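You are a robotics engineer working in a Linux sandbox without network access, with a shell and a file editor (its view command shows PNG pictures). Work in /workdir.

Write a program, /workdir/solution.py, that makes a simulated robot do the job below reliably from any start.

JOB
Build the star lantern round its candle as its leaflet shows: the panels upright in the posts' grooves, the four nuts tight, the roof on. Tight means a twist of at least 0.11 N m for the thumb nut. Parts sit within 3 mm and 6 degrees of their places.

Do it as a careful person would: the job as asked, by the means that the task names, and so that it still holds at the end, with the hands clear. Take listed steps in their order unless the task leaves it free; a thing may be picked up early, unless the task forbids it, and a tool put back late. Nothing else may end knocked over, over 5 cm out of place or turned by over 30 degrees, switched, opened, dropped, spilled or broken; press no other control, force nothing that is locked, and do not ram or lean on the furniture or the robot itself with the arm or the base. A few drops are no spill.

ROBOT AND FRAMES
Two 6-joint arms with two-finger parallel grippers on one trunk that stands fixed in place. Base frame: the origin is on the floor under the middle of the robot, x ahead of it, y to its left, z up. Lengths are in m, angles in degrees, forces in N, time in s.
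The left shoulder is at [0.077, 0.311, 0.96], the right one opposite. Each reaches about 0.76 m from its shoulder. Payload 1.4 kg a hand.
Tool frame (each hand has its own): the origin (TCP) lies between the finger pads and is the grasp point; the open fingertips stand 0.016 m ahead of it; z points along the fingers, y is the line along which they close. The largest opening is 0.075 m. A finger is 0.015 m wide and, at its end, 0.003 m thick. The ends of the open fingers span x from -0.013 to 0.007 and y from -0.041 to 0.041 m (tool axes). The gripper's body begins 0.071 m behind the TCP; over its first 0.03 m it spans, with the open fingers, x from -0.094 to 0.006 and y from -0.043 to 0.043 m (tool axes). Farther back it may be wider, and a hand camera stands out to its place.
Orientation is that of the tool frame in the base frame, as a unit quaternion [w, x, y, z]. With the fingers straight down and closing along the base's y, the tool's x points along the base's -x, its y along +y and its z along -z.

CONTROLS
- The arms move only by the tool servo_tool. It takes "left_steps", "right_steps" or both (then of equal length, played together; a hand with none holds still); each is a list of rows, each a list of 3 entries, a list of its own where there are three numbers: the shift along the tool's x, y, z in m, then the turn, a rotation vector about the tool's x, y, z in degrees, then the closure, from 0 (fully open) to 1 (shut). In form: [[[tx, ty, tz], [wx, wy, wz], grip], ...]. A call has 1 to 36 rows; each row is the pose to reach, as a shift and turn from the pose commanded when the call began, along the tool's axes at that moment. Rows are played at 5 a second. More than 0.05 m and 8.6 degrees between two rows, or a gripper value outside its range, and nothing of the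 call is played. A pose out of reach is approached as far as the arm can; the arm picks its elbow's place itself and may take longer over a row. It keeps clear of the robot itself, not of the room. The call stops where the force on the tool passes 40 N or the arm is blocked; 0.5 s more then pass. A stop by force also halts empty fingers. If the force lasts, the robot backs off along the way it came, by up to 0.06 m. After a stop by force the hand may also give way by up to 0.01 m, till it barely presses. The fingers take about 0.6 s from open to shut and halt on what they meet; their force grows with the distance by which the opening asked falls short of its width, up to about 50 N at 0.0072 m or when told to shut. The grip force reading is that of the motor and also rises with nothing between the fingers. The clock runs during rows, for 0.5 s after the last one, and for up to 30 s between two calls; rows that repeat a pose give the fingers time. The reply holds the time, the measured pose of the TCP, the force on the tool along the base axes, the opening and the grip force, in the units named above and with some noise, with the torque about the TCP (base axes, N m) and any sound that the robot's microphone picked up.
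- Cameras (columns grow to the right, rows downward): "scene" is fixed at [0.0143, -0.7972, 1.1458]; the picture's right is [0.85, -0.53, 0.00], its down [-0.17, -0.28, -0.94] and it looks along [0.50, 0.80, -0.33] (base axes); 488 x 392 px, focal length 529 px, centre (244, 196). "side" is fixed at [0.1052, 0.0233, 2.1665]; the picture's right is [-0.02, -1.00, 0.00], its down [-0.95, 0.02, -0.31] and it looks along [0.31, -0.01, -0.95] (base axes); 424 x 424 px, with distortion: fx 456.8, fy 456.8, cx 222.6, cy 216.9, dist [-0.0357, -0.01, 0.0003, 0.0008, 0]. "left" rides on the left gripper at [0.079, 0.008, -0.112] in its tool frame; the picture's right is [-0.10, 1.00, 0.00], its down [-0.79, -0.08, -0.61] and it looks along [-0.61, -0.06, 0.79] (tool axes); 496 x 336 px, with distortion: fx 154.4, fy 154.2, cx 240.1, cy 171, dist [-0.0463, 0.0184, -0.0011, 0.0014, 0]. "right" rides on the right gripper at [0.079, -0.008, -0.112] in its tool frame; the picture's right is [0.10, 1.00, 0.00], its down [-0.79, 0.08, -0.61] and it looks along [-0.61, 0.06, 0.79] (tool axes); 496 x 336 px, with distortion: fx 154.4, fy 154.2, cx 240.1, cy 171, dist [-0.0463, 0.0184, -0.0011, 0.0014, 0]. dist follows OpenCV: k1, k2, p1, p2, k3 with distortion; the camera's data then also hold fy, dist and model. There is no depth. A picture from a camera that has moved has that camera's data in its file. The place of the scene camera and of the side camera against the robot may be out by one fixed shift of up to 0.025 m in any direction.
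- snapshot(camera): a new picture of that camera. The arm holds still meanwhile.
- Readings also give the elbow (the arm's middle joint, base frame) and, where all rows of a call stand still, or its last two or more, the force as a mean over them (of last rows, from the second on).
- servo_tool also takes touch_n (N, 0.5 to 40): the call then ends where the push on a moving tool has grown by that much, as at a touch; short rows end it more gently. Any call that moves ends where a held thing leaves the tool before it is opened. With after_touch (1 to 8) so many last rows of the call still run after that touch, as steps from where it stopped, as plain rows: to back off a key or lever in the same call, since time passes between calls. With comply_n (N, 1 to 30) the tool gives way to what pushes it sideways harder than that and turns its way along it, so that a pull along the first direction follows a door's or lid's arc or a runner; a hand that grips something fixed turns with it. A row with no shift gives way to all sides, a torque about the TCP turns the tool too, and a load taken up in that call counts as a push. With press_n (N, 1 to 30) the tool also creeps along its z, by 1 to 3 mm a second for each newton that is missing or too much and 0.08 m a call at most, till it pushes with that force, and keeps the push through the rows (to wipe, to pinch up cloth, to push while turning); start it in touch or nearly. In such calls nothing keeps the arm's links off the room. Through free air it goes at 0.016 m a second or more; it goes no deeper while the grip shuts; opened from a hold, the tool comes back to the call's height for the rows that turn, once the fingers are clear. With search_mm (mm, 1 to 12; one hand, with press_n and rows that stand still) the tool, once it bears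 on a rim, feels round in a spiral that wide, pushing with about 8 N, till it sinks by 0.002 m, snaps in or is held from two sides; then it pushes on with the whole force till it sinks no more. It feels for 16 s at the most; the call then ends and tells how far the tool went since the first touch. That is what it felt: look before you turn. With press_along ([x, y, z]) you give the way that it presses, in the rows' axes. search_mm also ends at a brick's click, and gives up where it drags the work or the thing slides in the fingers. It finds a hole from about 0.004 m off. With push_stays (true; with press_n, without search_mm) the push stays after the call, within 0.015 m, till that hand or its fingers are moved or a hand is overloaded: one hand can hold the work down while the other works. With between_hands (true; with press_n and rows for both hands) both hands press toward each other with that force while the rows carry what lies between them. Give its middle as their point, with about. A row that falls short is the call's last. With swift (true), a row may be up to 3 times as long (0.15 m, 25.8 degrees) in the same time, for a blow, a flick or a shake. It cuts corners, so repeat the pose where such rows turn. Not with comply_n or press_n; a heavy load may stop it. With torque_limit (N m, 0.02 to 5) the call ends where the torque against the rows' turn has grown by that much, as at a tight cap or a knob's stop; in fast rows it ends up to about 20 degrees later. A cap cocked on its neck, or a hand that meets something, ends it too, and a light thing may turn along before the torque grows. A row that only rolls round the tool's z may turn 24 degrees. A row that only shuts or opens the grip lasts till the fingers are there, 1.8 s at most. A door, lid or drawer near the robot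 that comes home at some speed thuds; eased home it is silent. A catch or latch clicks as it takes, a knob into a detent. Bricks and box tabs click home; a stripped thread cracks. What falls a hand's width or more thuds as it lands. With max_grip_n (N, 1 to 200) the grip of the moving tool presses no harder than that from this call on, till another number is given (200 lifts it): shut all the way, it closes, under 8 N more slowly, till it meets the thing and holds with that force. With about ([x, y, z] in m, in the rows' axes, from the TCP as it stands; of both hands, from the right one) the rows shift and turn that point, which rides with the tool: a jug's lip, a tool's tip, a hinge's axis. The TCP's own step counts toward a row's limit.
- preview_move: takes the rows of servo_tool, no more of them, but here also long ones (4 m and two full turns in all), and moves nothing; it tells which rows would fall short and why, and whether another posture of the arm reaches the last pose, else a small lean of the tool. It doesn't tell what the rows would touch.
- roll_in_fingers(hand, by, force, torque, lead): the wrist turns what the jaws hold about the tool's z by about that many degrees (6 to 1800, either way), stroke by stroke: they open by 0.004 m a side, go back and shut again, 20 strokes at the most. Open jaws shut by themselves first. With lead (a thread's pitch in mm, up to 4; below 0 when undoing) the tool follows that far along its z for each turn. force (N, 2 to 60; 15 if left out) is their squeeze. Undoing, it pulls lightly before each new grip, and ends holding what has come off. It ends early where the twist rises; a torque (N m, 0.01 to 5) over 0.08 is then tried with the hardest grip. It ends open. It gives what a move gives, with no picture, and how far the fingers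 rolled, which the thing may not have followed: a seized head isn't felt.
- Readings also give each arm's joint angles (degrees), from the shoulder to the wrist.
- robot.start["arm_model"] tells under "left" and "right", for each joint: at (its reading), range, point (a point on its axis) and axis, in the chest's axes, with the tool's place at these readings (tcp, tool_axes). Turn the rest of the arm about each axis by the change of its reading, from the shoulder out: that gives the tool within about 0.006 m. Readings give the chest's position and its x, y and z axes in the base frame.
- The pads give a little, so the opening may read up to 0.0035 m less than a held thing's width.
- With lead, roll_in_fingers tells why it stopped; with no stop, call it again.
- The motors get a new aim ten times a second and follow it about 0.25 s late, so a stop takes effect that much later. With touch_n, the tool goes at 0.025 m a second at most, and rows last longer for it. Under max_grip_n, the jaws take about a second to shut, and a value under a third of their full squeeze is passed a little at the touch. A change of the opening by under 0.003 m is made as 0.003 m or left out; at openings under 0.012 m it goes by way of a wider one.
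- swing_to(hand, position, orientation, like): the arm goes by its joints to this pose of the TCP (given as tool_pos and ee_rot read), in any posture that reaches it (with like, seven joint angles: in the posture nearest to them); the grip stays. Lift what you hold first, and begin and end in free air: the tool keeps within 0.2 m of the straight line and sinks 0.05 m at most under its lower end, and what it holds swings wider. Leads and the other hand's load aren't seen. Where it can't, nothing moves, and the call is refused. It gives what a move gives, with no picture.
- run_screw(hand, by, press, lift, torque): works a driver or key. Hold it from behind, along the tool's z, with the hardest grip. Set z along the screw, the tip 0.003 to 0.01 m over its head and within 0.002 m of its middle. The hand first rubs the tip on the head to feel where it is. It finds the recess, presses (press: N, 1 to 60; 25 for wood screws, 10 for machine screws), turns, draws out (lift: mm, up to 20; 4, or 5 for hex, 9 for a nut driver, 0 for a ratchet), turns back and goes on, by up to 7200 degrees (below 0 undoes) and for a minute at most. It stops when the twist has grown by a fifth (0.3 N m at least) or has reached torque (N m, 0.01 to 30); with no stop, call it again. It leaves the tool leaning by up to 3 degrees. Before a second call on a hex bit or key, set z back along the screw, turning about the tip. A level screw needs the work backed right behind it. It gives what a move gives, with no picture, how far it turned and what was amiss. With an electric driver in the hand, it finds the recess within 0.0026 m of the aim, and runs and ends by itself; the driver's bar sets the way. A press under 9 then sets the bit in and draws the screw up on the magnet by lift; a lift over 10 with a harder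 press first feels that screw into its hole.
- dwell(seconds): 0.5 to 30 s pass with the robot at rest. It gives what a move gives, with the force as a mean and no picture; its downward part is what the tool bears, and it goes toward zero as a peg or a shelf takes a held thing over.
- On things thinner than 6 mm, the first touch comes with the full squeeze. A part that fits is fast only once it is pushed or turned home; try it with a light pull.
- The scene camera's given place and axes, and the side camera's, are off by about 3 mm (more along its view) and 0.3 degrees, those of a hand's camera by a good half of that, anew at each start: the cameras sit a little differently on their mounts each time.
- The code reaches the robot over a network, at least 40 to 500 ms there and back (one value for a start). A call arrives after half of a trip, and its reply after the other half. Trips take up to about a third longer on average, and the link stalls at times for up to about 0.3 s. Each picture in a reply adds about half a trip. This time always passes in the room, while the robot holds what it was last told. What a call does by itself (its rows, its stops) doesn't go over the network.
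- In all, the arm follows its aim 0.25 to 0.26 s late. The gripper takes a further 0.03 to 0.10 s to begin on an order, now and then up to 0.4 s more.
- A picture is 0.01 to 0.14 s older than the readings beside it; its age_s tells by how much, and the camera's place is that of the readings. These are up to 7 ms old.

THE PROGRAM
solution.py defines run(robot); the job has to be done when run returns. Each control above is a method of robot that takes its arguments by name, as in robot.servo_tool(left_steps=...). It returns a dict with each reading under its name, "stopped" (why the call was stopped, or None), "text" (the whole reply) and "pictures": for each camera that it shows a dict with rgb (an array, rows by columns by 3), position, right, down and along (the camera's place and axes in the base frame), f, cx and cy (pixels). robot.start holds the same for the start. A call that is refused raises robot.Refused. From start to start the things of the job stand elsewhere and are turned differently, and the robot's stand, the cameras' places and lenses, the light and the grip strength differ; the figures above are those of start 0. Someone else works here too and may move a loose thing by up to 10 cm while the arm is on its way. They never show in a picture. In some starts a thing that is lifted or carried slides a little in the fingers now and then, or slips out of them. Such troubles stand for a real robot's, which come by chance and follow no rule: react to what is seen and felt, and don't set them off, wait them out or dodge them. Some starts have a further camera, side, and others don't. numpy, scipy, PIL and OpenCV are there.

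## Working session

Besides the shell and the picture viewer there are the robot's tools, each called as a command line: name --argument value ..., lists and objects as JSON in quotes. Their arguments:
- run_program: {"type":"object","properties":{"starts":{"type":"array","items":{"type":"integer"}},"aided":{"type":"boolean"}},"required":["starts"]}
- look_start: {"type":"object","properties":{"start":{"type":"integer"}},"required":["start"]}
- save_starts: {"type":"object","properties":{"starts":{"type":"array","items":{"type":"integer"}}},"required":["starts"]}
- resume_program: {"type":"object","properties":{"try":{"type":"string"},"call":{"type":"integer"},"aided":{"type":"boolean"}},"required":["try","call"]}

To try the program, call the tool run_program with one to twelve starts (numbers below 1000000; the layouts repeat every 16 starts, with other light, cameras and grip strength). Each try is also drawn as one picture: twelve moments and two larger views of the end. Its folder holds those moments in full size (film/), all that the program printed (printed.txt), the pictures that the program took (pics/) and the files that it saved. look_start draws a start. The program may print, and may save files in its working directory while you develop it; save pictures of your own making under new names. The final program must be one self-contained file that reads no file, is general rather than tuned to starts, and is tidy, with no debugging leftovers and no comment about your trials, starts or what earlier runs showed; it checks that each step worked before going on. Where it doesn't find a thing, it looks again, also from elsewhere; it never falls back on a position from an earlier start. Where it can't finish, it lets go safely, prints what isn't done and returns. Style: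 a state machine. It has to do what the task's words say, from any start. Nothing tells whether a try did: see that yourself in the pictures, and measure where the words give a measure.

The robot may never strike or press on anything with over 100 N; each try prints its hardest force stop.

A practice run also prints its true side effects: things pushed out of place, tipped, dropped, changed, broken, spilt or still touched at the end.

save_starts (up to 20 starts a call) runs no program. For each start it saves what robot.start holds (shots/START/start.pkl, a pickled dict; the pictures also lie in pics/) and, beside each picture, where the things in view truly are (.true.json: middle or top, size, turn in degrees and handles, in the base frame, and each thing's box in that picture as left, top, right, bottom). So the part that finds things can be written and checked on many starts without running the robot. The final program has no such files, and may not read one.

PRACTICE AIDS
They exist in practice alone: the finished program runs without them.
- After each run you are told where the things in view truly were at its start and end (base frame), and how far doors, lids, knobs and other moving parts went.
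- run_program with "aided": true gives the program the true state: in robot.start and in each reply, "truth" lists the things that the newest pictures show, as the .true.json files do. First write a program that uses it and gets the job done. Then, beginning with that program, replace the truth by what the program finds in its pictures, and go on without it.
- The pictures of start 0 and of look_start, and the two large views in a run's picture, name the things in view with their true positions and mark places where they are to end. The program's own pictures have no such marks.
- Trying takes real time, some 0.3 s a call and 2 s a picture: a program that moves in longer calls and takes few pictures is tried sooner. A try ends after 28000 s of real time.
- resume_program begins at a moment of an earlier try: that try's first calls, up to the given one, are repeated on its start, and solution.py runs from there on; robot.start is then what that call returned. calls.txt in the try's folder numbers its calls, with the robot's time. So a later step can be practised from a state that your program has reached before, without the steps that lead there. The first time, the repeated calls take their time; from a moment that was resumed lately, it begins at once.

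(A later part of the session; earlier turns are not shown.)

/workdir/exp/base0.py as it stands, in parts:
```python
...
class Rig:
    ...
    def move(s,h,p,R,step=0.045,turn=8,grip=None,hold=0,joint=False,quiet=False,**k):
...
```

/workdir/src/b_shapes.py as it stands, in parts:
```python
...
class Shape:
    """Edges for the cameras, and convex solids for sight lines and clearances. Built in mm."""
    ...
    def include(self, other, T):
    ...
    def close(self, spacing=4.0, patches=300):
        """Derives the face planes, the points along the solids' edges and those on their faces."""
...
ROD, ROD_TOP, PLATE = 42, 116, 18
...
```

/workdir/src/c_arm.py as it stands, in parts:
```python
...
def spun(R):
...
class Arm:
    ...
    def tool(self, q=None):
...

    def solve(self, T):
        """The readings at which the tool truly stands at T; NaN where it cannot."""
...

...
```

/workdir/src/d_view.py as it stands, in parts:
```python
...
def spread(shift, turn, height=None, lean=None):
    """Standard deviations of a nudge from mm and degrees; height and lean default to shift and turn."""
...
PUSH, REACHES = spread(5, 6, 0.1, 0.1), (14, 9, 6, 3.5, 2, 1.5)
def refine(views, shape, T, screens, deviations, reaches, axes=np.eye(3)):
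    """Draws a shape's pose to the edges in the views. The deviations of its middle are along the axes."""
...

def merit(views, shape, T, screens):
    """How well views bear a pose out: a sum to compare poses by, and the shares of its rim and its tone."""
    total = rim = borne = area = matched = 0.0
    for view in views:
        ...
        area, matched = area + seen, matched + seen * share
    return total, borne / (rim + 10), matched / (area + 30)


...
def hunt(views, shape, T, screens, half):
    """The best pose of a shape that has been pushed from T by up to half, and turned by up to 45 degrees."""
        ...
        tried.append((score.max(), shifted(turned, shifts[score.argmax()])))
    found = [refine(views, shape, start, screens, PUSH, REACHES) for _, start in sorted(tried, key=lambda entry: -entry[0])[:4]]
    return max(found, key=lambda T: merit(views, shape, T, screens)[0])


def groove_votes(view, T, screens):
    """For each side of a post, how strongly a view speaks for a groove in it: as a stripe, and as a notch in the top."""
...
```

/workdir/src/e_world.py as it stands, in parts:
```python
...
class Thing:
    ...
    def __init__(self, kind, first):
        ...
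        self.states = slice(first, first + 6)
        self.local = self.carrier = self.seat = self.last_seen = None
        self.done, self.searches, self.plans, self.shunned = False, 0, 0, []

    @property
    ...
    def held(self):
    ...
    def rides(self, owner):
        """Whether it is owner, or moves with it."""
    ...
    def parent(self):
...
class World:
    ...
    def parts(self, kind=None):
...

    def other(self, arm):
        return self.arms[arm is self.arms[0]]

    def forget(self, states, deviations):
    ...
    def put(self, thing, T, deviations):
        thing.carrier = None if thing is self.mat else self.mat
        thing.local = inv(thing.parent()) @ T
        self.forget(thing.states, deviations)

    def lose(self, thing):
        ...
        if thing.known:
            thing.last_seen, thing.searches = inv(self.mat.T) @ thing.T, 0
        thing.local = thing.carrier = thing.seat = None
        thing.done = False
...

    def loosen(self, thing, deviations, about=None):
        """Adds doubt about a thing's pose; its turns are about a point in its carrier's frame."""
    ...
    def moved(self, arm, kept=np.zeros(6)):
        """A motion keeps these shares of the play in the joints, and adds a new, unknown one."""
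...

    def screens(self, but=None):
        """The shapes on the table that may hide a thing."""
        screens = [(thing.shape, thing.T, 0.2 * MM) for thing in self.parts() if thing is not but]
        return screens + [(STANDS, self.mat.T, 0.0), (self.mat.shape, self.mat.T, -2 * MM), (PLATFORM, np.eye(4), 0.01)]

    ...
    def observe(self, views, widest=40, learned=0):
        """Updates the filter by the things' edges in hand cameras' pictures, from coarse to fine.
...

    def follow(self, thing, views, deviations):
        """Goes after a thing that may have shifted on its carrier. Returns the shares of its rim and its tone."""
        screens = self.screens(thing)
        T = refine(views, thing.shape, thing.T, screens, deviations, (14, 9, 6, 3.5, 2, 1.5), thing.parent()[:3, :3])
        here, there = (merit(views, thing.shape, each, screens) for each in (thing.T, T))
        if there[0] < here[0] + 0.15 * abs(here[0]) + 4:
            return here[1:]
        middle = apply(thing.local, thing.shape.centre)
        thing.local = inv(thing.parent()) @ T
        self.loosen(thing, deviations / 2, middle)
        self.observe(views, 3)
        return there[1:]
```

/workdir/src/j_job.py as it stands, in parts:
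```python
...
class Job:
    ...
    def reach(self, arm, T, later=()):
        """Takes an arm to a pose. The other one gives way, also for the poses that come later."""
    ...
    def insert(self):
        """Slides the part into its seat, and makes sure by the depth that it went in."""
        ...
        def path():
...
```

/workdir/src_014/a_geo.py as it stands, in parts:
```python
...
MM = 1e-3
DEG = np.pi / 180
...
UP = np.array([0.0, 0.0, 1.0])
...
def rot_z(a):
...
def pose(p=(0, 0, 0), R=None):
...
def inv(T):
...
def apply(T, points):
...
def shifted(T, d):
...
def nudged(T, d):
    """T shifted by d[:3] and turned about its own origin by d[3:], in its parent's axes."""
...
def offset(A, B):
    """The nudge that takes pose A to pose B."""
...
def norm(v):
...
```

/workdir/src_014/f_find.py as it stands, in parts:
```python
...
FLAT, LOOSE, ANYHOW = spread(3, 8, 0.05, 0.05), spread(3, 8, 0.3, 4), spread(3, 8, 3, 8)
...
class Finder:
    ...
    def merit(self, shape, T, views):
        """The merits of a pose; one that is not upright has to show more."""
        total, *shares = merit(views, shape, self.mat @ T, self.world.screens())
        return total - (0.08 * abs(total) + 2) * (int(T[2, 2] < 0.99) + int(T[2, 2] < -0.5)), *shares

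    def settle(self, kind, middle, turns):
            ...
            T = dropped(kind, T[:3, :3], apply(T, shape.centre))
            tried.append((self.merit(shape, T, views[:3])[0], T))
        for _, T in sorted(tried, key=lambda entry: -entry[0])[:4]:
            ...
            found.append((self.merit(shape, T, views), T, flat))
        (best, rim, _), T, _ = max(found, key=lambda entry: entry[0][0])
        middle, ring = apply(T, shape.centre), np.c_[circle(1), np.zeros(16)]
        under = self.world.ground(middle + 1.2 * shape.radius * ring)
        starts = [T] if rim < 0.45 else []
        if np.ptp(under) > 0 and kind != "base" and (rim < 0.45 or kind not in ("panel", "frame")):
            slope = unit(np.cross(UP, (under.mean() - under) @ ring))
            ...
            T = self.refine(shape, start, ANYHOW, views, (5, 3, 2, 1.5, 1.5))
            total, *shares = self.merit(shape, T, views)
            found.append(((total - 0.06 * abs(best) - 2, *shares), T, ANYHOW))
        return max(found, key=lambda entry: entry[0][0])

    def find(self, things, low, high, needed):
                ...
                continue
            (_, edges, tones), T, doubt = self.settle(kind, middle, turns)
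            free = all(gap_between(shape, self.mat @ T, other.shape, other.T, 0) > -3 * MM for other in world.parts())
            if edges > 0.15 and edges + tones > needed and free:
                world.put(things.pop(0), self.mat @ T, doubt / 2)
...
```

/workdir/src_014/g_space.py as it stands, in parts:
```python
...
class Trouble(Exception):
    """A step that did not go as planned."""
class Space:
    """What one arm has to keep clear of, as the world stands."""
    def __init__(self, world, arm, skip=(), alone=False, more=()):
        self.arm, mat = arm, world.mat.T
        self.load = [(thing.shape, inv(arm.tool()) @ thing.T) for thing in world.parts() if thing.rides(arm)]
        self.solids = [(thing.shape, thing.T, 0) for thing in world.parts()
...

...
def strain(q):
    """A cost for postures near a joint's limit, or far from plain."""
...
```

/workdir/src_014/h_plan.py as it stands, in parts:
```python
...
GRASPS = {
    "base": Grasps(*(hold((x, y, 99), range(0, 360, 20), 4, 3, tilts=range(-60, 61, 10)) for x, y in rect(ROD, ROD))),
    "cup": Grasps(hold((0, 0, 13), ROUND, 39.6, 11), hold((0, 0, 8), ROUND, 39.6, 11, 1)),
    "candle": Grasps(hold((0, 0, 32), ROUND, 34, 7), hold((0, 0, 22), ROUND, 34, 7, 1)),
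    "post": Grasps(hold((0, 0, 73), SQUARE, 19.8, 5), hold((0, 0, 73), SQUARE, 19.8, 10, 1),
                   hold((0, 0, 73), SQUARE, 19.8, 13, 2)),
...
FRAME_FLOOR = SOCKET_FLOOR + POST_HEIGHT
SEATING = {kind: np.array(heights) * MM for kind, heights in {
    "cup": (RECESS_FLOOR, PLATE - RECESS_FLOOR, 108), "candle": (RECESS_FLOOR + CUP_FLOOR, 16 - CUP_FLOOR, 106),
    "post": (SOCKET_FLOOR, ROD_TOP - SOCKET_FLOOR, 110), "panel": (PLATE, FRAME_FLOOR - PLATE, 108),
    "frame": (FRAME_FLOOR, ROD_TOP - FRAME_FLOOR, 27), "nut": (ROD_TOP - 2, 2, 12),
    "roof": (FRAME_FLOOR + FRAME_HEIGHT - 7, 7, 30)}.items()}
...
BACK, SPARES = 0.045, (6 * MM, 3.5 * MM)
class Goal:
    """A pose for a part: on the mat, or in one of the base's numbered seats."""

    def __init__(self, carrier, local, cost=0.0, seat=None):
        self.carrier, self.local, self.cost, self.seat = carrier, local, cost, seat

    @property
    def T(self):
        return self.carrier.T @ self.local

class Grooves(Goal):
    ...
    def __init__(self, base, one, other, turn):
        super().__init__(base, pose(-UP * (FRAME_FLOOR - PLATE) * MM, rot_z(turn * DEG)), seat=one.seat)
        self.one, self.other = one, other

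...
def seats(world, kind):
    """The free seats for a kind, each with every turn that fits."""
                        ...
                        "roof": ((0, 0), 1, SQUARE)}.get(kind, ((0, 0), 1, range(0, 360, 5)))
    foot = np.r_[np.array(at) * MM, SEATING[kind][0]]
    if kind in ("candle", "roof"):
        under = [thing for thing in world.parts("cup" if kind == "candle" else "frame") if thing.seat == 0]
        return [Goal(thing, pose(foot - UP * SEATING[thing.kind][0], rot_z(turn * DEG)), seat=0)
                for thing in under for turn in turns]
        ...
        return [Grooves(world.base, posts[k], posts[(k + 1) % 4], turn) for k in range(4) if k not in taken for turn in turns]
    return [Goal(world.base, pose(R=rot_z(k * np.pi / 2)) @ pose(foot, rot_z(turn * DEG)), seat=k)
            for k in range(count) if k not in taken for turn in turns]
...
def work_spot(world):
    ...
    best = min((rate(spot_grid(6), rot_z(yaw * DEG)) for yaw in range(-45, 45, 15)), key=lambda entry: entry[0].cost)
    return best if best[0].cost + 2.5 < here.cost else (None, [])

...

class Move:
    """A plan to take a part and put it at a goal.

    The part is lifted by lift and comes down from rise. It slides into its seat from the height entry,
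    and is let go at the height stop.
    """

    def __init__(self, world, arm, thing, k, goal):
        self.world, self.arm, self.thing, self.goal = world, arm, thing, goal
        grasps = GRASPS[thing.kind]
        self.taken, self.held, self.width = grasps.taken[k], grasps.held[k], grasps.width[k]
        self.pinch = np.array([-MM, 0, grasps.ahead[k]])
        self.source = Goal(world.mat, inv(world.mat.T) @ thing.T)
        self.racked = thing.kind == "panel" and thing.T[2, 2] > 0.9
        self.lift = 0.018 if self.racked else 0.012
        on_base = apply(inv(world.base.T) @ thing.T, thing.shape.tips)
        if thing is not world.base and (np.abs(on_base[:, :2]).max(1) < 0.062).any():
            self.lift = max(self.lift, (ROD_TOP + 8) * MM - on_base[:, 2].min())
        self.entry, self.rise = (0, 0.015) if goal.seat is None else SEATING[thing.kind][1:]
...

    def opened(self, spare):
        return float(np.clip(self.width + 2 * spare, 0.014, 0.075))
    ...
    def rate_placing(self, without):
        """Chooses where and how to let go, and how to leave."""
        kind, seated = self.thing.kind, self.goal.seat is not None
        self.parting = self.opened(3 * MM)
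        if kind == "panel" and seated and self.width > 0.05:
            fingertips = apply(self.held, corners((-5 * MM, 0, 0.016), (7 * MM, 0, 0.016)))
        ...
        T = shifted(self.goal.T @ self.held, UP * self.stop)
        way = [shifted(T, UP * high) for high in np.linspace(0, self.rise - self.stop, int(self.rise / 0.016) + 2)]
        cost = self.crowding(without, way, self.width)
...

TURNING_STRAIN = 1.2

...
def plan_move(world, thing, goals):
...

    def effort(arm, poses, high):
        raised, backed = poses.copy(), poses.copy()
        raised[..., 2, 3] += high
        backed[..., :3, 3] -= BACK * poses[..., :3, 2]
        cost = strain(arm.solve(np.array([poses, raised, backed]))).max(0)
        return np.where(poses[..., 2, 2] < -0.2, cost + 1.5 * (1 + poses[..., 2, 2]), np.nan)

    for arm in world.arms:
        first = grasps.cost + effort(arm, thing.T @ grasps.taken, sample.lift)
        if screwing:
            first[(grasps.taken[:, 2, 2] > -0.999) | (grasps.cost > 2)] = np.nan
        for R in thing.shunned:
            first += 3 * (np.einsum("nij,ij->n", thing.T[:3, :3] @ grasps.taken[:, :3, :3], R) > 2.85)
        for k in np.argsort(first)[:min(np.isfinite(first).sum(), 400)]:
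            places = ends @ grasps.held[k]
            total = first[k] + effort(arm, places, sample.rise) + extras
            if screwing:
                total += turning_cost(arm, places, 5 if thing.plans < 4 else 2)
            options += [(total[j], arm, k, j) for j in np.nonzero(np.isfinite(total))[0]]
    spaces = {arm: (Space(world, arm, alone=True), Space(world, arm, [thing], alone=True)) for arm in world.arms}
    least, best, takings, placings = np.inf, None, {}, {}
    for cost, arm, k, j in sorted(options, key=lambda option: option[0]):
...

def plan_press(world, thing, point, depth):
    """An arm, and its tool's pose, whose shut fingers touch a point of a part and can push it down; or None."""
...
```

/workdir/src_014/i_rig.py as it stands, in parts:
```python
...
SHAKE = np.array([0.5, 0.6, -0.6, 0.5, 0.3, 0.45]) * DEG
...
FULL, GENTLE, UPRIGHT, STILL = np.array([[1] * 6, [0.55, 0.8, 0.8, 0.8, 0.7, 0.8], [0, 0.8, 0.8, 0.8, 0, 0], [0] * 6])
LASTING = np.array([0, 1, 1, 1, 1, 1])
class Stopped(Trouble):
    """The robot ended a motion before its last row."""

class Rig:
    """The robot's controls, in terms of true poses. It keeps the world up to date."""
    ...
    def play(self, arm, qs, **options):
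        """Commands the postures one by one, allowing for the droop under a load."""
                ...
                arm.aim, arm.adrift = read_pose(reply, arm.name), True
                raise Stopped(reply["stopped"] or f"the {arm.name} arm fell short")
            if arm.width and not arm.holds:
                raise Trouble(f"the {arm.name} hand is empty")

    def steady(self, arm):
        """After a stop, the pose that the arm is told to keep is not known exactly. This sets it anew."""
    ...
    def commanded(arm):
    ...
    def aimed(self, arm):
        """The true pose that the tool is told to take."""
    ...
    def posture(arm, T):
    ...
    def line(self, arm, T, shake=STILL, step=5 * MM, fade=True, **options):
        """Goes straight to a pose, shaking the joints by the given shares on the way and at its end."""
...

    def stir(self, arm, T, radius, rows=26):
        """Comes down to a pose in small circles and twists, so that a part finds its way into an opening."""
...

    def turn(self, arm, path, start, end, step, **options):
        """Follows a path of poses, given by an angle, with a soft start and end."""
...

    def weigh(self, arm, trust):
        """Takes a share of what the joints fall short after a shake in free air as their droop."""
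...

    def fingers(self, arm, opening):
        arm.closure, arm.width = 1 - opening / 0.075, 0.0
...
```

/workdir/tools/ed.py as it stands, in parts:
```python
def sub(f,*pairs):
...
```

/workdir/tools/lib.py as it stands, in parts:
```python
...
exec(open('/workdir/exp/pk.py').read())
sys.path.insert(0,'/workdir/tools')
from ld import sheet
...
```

```bash
cd /workdir && cat > /tmp/an/ed4.py <<'EOF'
import sys;sys.path.insert(0,'/workdir/tools')
from ed import sub,cut
# ---- view
sub('d',('''def merit(views, shape, T, screens):
    """How well views bear a pose out: a sum to compare poses by, and the shares of its rim and its tone."""
''','''Merit = collections.namedtuple("Merit", "total edges tones area")


def merit(views, shape, T, screens):
    """How well views bear a pose out: a sum to compare poses by, the shares of its rim and its tone, and its area."""
'''),
('    return total, borne / (rim + 10), matched / (area + 30)','    return Merit(total, borne / (rim + 10), matched / (area + 30), area)'),
('''    found = [refine(views, shape, start, screens, PUSH, REACHES) for _, start in sorted(tried, key=lambda entry: -entry[0])[:4]]
    return max(found, key=lambda T: merit(views, shape, T, screens)[0])''',
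'''    tried.sort(key=lambda entry: -entry[0])
    found = [refine(views, shape, start, screens, PUSH, REACHES) for _, start in tried[:4]]
    return max(found, key=lambda T: merit(views, shape, T, screens).total)'''))
# ---- world
sub('e',('''        self.local = self.carrier = self.seat = self.last_seen = None
''','''        self.local = self.carrier = self.seat = self.move = self.last_seen = self.last_figure = None
'''),
('''self.shunned = False, 0, 0, []
''','''self.shunned, self.votes = False, 0, 0, [], np.zeros(4)
'''),
('''    def other(self, arm):''','''    def riders(self, owner):
        return [thing for thing in self.parts() if thing.rides(owner)]

    def figure(self, thing):
        """The shape of a part together with all that rides on it."""
        riders, shape = self.riders(thing), Shape()
        if len(riders) < 2:
            return thing.shape
        for rider in riders:
            shape.include(rider.shape, inv(thing.T) @ rider.T)
        return shape.close(40, 1200)

    def other(self, arm):'''),
('''        thing.local = inv(thing.parent()) @ T
        self.forget(thing.states, deviations)
''','''        thing.local, thing.votes = inv(thing.parent()) @ T, np.array([1.0, 1.0, 0.0, 0.0])
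        self.forget(thing.states, deviations)
'''),
('''            thing.last_seen, thing.searches = inv(self.mat.T) @ thing.T, 0
''','''            thing.last_seen, thing.last_figure, thing.searches = inv(self.mat.T) @ thing.T, self.figure(thing), 0
'''),
('def screens(self, but=None):','def screens(self, *but):'),
('for thing in self.parts() if thing is not but]','for thing in self.parts() if thing not in but]'))
cut('e','    def follow(self',None,'''    def follow(self, thing, views, deviations):
        """Goes after a part that may have shifted on its carrier, with all that rides on it. Returns its merit."""
        shape, screens, axes = self.figure(thing), self.screens(*self.riders(thing)), thing.parent()[:3, :3]
        T = refine(views, shape, thing.T, screens, deviations, REACHES, axes)
        here, there = (merit(views, shape, each, screens) for each in (thing.T, T))
        if thing is self.base and not thing.held and max(here.edges, there.edges) < 0.28:
            T = hunt(views, shape, thing.T, screens, 0.048)
            there = merit(views, shape, T, screens)
        shift = spun(axes.T) @ offset(thing.T @ pose(shape.centre), T @ pose(shape.centre))
        surprise = min(norm(shift / np.maximum(deviations, spread(2, 3))) ** 2, 40) / 2
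        if there.total < here.total + 0.15 * abs(here.total) + 4 + surprise or there.edges < max(0.2, here.edges):
            return here
        thing.local = inv(thing.parent()) @ T
        self.loosen(thing, deviations / 2, apply(thing.local, shape.centre))
        self.observe(views, 3)
        return there

    def read_grooves(self, post, views):
        """Adds up what the views show of a post's grooves, and turns it to suit. Tells whether it had to."""
        votes = post.votes + sum(groove_votes(view, post.T, self.screens(post)) for view in views)
        quarters = int(np.argmax(votes + np.roll(votes, -1)))
        post.local, post.votes = post.local @ pose(R=rot_z(quarters * np.pi / 2)), np.roll(votes, -quarters)
        return quarters > 0
''')
# ---- finder
sub('f',('''        total, *shares = merit(views, shape, self.mat @ T, self.world.screens())
        return total - (0.08 * abs(total) + 2) * (int(T[2, 2] < 0.99) + int(T[2, 2] < -0.5)), *shares
''','''        found = merit(views, shape, self.mat @ T, self.world.screens())
        toppled = int(T[2, 2] < 0.99) + int(T[2, 2] < -0.5)
        return found._replace(total=found.total - (0.08 * abs(found.total) + 2) * toppled)
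'''),
('tried.append((self.merit(shape, T, views[:3])[0], T))','tried.append((self.merit(shape, T, views[:3]).total, T))'),
('(best, rim, _), T, _ = max(found, key=lambda entry: entry[0][0])','best, T, _ = max(found, key=lambda entry: entry[0].total)'),
('starts = [T] if rim < 0.45 else []','starts = [T] if best.edges < 0.45 else []'),
('and (rim < 0.45 or kind','and (best.edges < 0.45 or kind'),
('''            total, *shares = self.merit(shape, T, views)
            found.append(((total - 0.06 * abs(best) - 2, *shares), T, ANYHOW))
        return max(found, key=lambda entry: entry[0][0])
''','''            leaning = self.merit(shape, T, views)
            found.append((leaning._replace(total=leaning.total - 0.06 * abs(best.total) - 2), T, ANYHOW))
        return max(found, key=lambda entry: entry[0].total)
'''),
('(_, edges, tones), T, doubt = self.settle','found, T, doubt = self.settle'),
('if edges > 0.15 and edges + tones > needed and free','if found.edges > 0.15 and found.edges + found.tones > needed and free'))
sub('g',('for thing in world.parts() if thing.rides(arm)]','for thing in world.riders(arm)]'))
# ---- plan
sub('h',('''"nut": (ROD_TOP - 2, 2, 12),''','''"nut": (ROD_TOP - 4.7, 4.7, 15),'''),
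('''    """A pose for a part: on the mat, or in one of the base's numbered seats."""

    def __init__(self, carrier, local, cost=0.0, seat=None):
        self.carrier, self.local, self.cost, self.seat = carrier, local, cost, seat
''','''    """A pose for a part: on the mat, or in one of the base's numbered seats.

    The part comes down to it from the height rise, and slides into it from the height entry.
    """

    def __init__(self, carrier, local, cost=0.0, seat=None, entry=0.0, rise=0.015):
        self.carrier, self.local, self.cost, self.seat, self.entry, self.rise = carrier, local, cost, seat, entry, rise
'''),
('''        super().__init__(base, pose(-UP * (FRAME_FLOOR - PLATE) * MM, rot_z(turn * DEG)), seat=one.seat)
''','''        entry, rise = SEATING["panel"][1:]
        super().__init__(base, pose(-UP * entry, rot_z(turn * DEG)), 0.0, one.seat, entry, rise)
'''),
('''    foot = np.r_[np.array(at) * MM, SEATING[kind][0]]
''','''    foot, way_in = np.r_[np.array(at) * MM, SEATING[kind][0]], SEATING[kind][1:]
'''),
('rot_z(turn * DEG)), seat=0)','rot_z(turn * DEG)), 0.0, 0, *way_in)'),
('pose(foot, rot_z(turn * DEG)), seat=k)','pose(foot, rot_z(turn * DEG)), 0.0, k, *way_in)'),
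('best[0].cost + 2.5 < here.cost','best[0].cost + 2.5 + 8 * world.base.plans < here.cost'))
cut('h','class Move:','    def opened(','''class Move:
    """A plan to take a part, lift it by lift, and let it go at the height stop over a goal."""

    def __init__(self, world, arm, thing, k, goal):
        self.world, self.arm, self.thing, self.goal = world, arm, thing, goal
        grasps = GRASPS[thing.kind]
        self.taken, self.held, self.width = grasps.taken[k], grasps.held[k], grasps.width[k]
        self.pinch = np.array([-MM, 0, grasps.ahead[k]])
        racked = thing.kind == "panel" and thing.T[2, 2] > 0.9
        self.lift = 0.02 if racked else 0.015
        self.source = Goal(world.mat, inv(world.mat.T) @ thing.T, 1.0, None, 13 * MM * racked, self.lift + 3 * MM)
        on_base = apply(inv(world.base.T) @ thing.T, thing.shape.tips)
        if thing is not world.base and (np.abs(on_base[:, :2]).max(1) < 0.062).any():
            self.lift, self.source.cost = max(self.lift, (ROD_TOP + 10) * MM - on_base[:, 2].min()), np.inf
        self.stop, self.opening, self.parting, self.retreat = 0.0, None, None, None
        self.eyes, self.given_up, self.near, self.pressed, self.ceiling, self.turned = [arm], [], False, False, 0.0, 0.0

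''')
sub('h',('''        self.parting = self.opened(3 * MM)
''','''        self.parting, self.stop, rise = self.opened(3 * MM), 0.0, self.goal.rise
'''),
('np.linspace(0, self.rise - self.stop, int(self.rise / 0.016) + 2)','np.linspace(0, rise - self.stop, int(rise / 0.016) + 2)'))
cut('h','TURNING_STRAIN = 1.2','    spaces = {arm','''def effort(arm, poses, high):
    """A cost for the postures at the tool's poses, by so much higher and drawn back; NaN out of reach."""
    raised, backed = poses.copy(), poses.copy()
    raised[..., 2, 3] += high
    backed[..., :3, 3] -= BACK * poses[..., :3, 2]
    cost = strain(arm.solve(np.array([poses, raised, backed]))).max(0)
    return np.where(poses[..., 2, 2] < -0.2, cost + 1.5 * (1 + poses[..., 2, 2]), np.nan)


def plan_move(world, thing, goals):
    """The cheapest Move by which either arm takes a part to one of the goals, or None."""
    grasps, options, lift = GRASPS[thing.kind], [], Move(world, None, thing, 0, None).lift
    ends, extras = np.array([goal.T for goal in goals]), np.array([goal.cost for goal in goals])
    for arm in world.arms:
        first = grasps.cost + effort(arm, thing.T @ grasps.taken, lift)
        for R in thing.shunned:
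            first += 3 * (np.einsum("nij,ij->n", thing.T[:3, :3] @ grasps.taken[:, :3, :3], R) > 2.85)
        for k in np.argsort(first)[:min(np.isfinite(first).sum(), 400)]:
            total = first[k] + effort(arm, ends @ grasps.held[k], goals[0].rise) + extras
            options += [(total[j], arm, k, j) for j in np.nonzero(np.isfinite(total))[0]]
''')
sub('h',('''def plan_press(''','''def plan_placing(move, goals):
    """Gives a move the cheapest of the goals that suits how its part is held now. Tells whether there is one."""
    arm, former, move.held = move.arm, move.goal, inv(move.thing.local)
    space, now = Space(move.world, arm, [move.thing], alone=True), arm.tool()
    costs = np.array([goal.cost + effort(arm, goal.T @ move.held, goal.rise)
                      + norm(offset(now, goal.T @ move.held) * [9, 9, 0, 1, 1, 1]) for goal in goals])
    for k in np.argsort(costs)[:min(np.isfinite(costs).sum(), 300)]:
        move.goal = goals[k]
        if np.isfinite(move.rate_placing(space)):
            return True
    move.goal = former
    return False


def plan_press('''))
# ---- arm, rig
sub('c',('''    def solve(self, T):''','''    def downward(self):
        """The way to command the tool beyond what it rests on, so that the soft joints press straight down."""
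        return -UP - 0.28 * rot_z(self.q[0])[:, 0]

    def solve(self, T):'''))
sub('i',('''class Rig:''','''class FellShort(Trouble):
    """The arm could not take a pose."""


class Rig:'''),
('''                raise Stopped(reply["stopped"] or f"the {arm.name} arm fell short")
''','''                raise Stopped(reply["stopped"]) if reply["stopped"] else FellShort(f"the {arm.name} arm fell short")
'''),
('''                raise Trouble(f"the {arm.name} hand is empty")
''','''                raise Trouble(f"the {arm.name} hand is empty")
        return reply
'''))
cut('i','    def stir(self','    def turn(self','''    def withdraw(self, arm, way):
        """Moves the tool by a shift, or by as much of it as is in reach."""
        for share in (1, 0.7, 0.4, 0.2):
            T = shifted(arm.tool(), share * way)
            if not np.isnan(arm.solve(T)[0]):
                return self.line(arm, T, GENTLE, 6 * MM, fade=False)

    def stir(self, arm, T, radius, depth):
        """Comes to a pose where a part bears on a rim, feels round in circles and twists, and goes on down by depth."""
        now, k = self.aimed(arm), np.arange(1, 29)
        size = np.interp(k, (1, 5, 13, 21, 28), (0, 0.5, 1, 1, 0))[:, None]
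        circles = size * radius * np.c_[np.cos(k * 0.9), np.sin(k * 0.9), np.zeros((len(k), 3)), 22 * np.sin(k * 0.62)]
        bearing = np.interp(k, (0, 4, 20, 25), (0, 0.5 * MM, min(4 * MM, depth), 0))
        way = np.minimum(k / 4, 1)[:, None] * offset(now, T) + circles
        way[:, :3] += np.outer(bearing, arm.downward()) - np.outer(np.interp(k, (20, 25), (0, depth)), UP)
        self.world.moved(arm, 0.97 * LASTING)
        shake = 0.8 * np.minimum(2 * size, 1) * (-1) ** k[:, None] * GENTLE * SHAKE
        self.play(arm, [self.posture(arm, nudged(now, d)) for d in way] + shake)

''')
cut('i','    def weigh(self','    def fingers(self','''    def twist(self, arm, T):
        """Eases the tool to a pose, and tells the torque about the upright that then bears on it."""
        q = self.posture(arm, T)
        self.world.moved(arm, 0.97 * LASTING)
        reply = self.play(arm, q + np.outer([-0.6, 0.5, -0.4, 0.3, -0.2, 0, 0, 0, 0], GENTLE * SHAKE))
        return reply[arm.name + "_moment"][2]

    def weigh(self, arm, shake, trust):
        """Takes a share of what the joints fall short after a shake in free air as their droop."""
        droop = arm.droop + trust * (self.commanded(arm) - arm.q) * (shake > 0)
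        arm.droop = np.clip(droop, -1.8 * DEG, 1.8 * DEG)

''')
sub('e',('''    def follow(self, thing, views, deviations):''','''    def follow(self, thing, views, deviations):'''))
EOF
python /tmp/an/ed4.py; grep -n "reach" runs/014_start*/out.txt | head; python - <<'EOF'
import pickle,glob
for f in sorted(glob.glob('/workdir/runs/014_start*/log.pkl')):
    F=open(f,'rb');pickle.load(F);n=0
    try:
        while True:
            name,k,r=pickle.load(F);n+=1
            if any('reach' in x for x in r): print(f[-18:-8],n,name,{x:r[x] for x in r if 'reach' in x},r['stopped'])
    except EOFError: pass
EOF
```

```text
runs/014_start35/out.txt:330:setback in carry: out of reach
runs/014_start35/out.txt:334:setback in carry: out of reach
runs/014_start35/out.txt:338:setback in carry: out of reach
runs/014_start35/out.txt:342:setback in carry: out of reach
runs/014_start35/out.txt:346:setback in carry: out of reach
runs/014_start35/out.txt:350:setback in carry: out of reach
runs/014_start35/out.txt:354:setback in carry: out of reach
14_start41 526 servo_tool {'right hand out of reach, approached as far as the arm can': 'row 11 (row 11: the arm would meet the other arm; short by 0.011 m and 1.0 degrees)'} None
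14_start41 530 servo_tool {'right hand out of reach, approached as far as the arm can': 'row 2 (row 2: the arm would meet the other arm; short by 0.019 m and 0.0 degrees)'} None
14_start41 532 servo_tool {'right hand out of reach, approached as far as the arm can': 'row 6 (row 6: the arm would meet the other arm; short by 0.015 m and 1.0 degrees)'} None
14_start41 536 servo_tool {'right hand out of reach, approached as far as the arm can': 'row 1 (row 1: the arm would meet the other arm; short by 0.006 m and 0.0 degrees)'} None
14_start41 540 servo_tool {'right hand out of reach, approached as far as the arm can': 'row 1 (row 1: the arm would meet the other arm; short by 0.007 m and 1.0 degrees)'} None
14_start41 544 servo_tool {'right hand out of reach, approached as far as the arm can': 'row 1 (row 1: the arm would meet the other arm; short by 0.007 m and 1.0 degrees)'} None
14_start41 548 servo_tool {'right hand out of reach, approached as far as the arm can': 'row 1 (row 1: the arm would meet the other arm; short by 0.007 m and 1.0 degrees)'} None
14_start41 551 servo_tool {'left hand out of reach, approached as far as the arm can': 'row 3 (row 3: the arm would meet the other arm; short by 0.003 m and 0.0 degrees)'} None
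14_start41 553 servo_tool {'left hand out of reach, approached as far as the arm can': 'row 1 (row 1: the arm would meet the other arm; short by 0.011 m and 1.0 degrees)'} None
14_start41 555 servo_tool {'right hand out of reach, approached as far as the arm can': 'row 3 (row 3: the arm would meet the other arm; short by 0.004 m and 1.0 degrees)'} None
```

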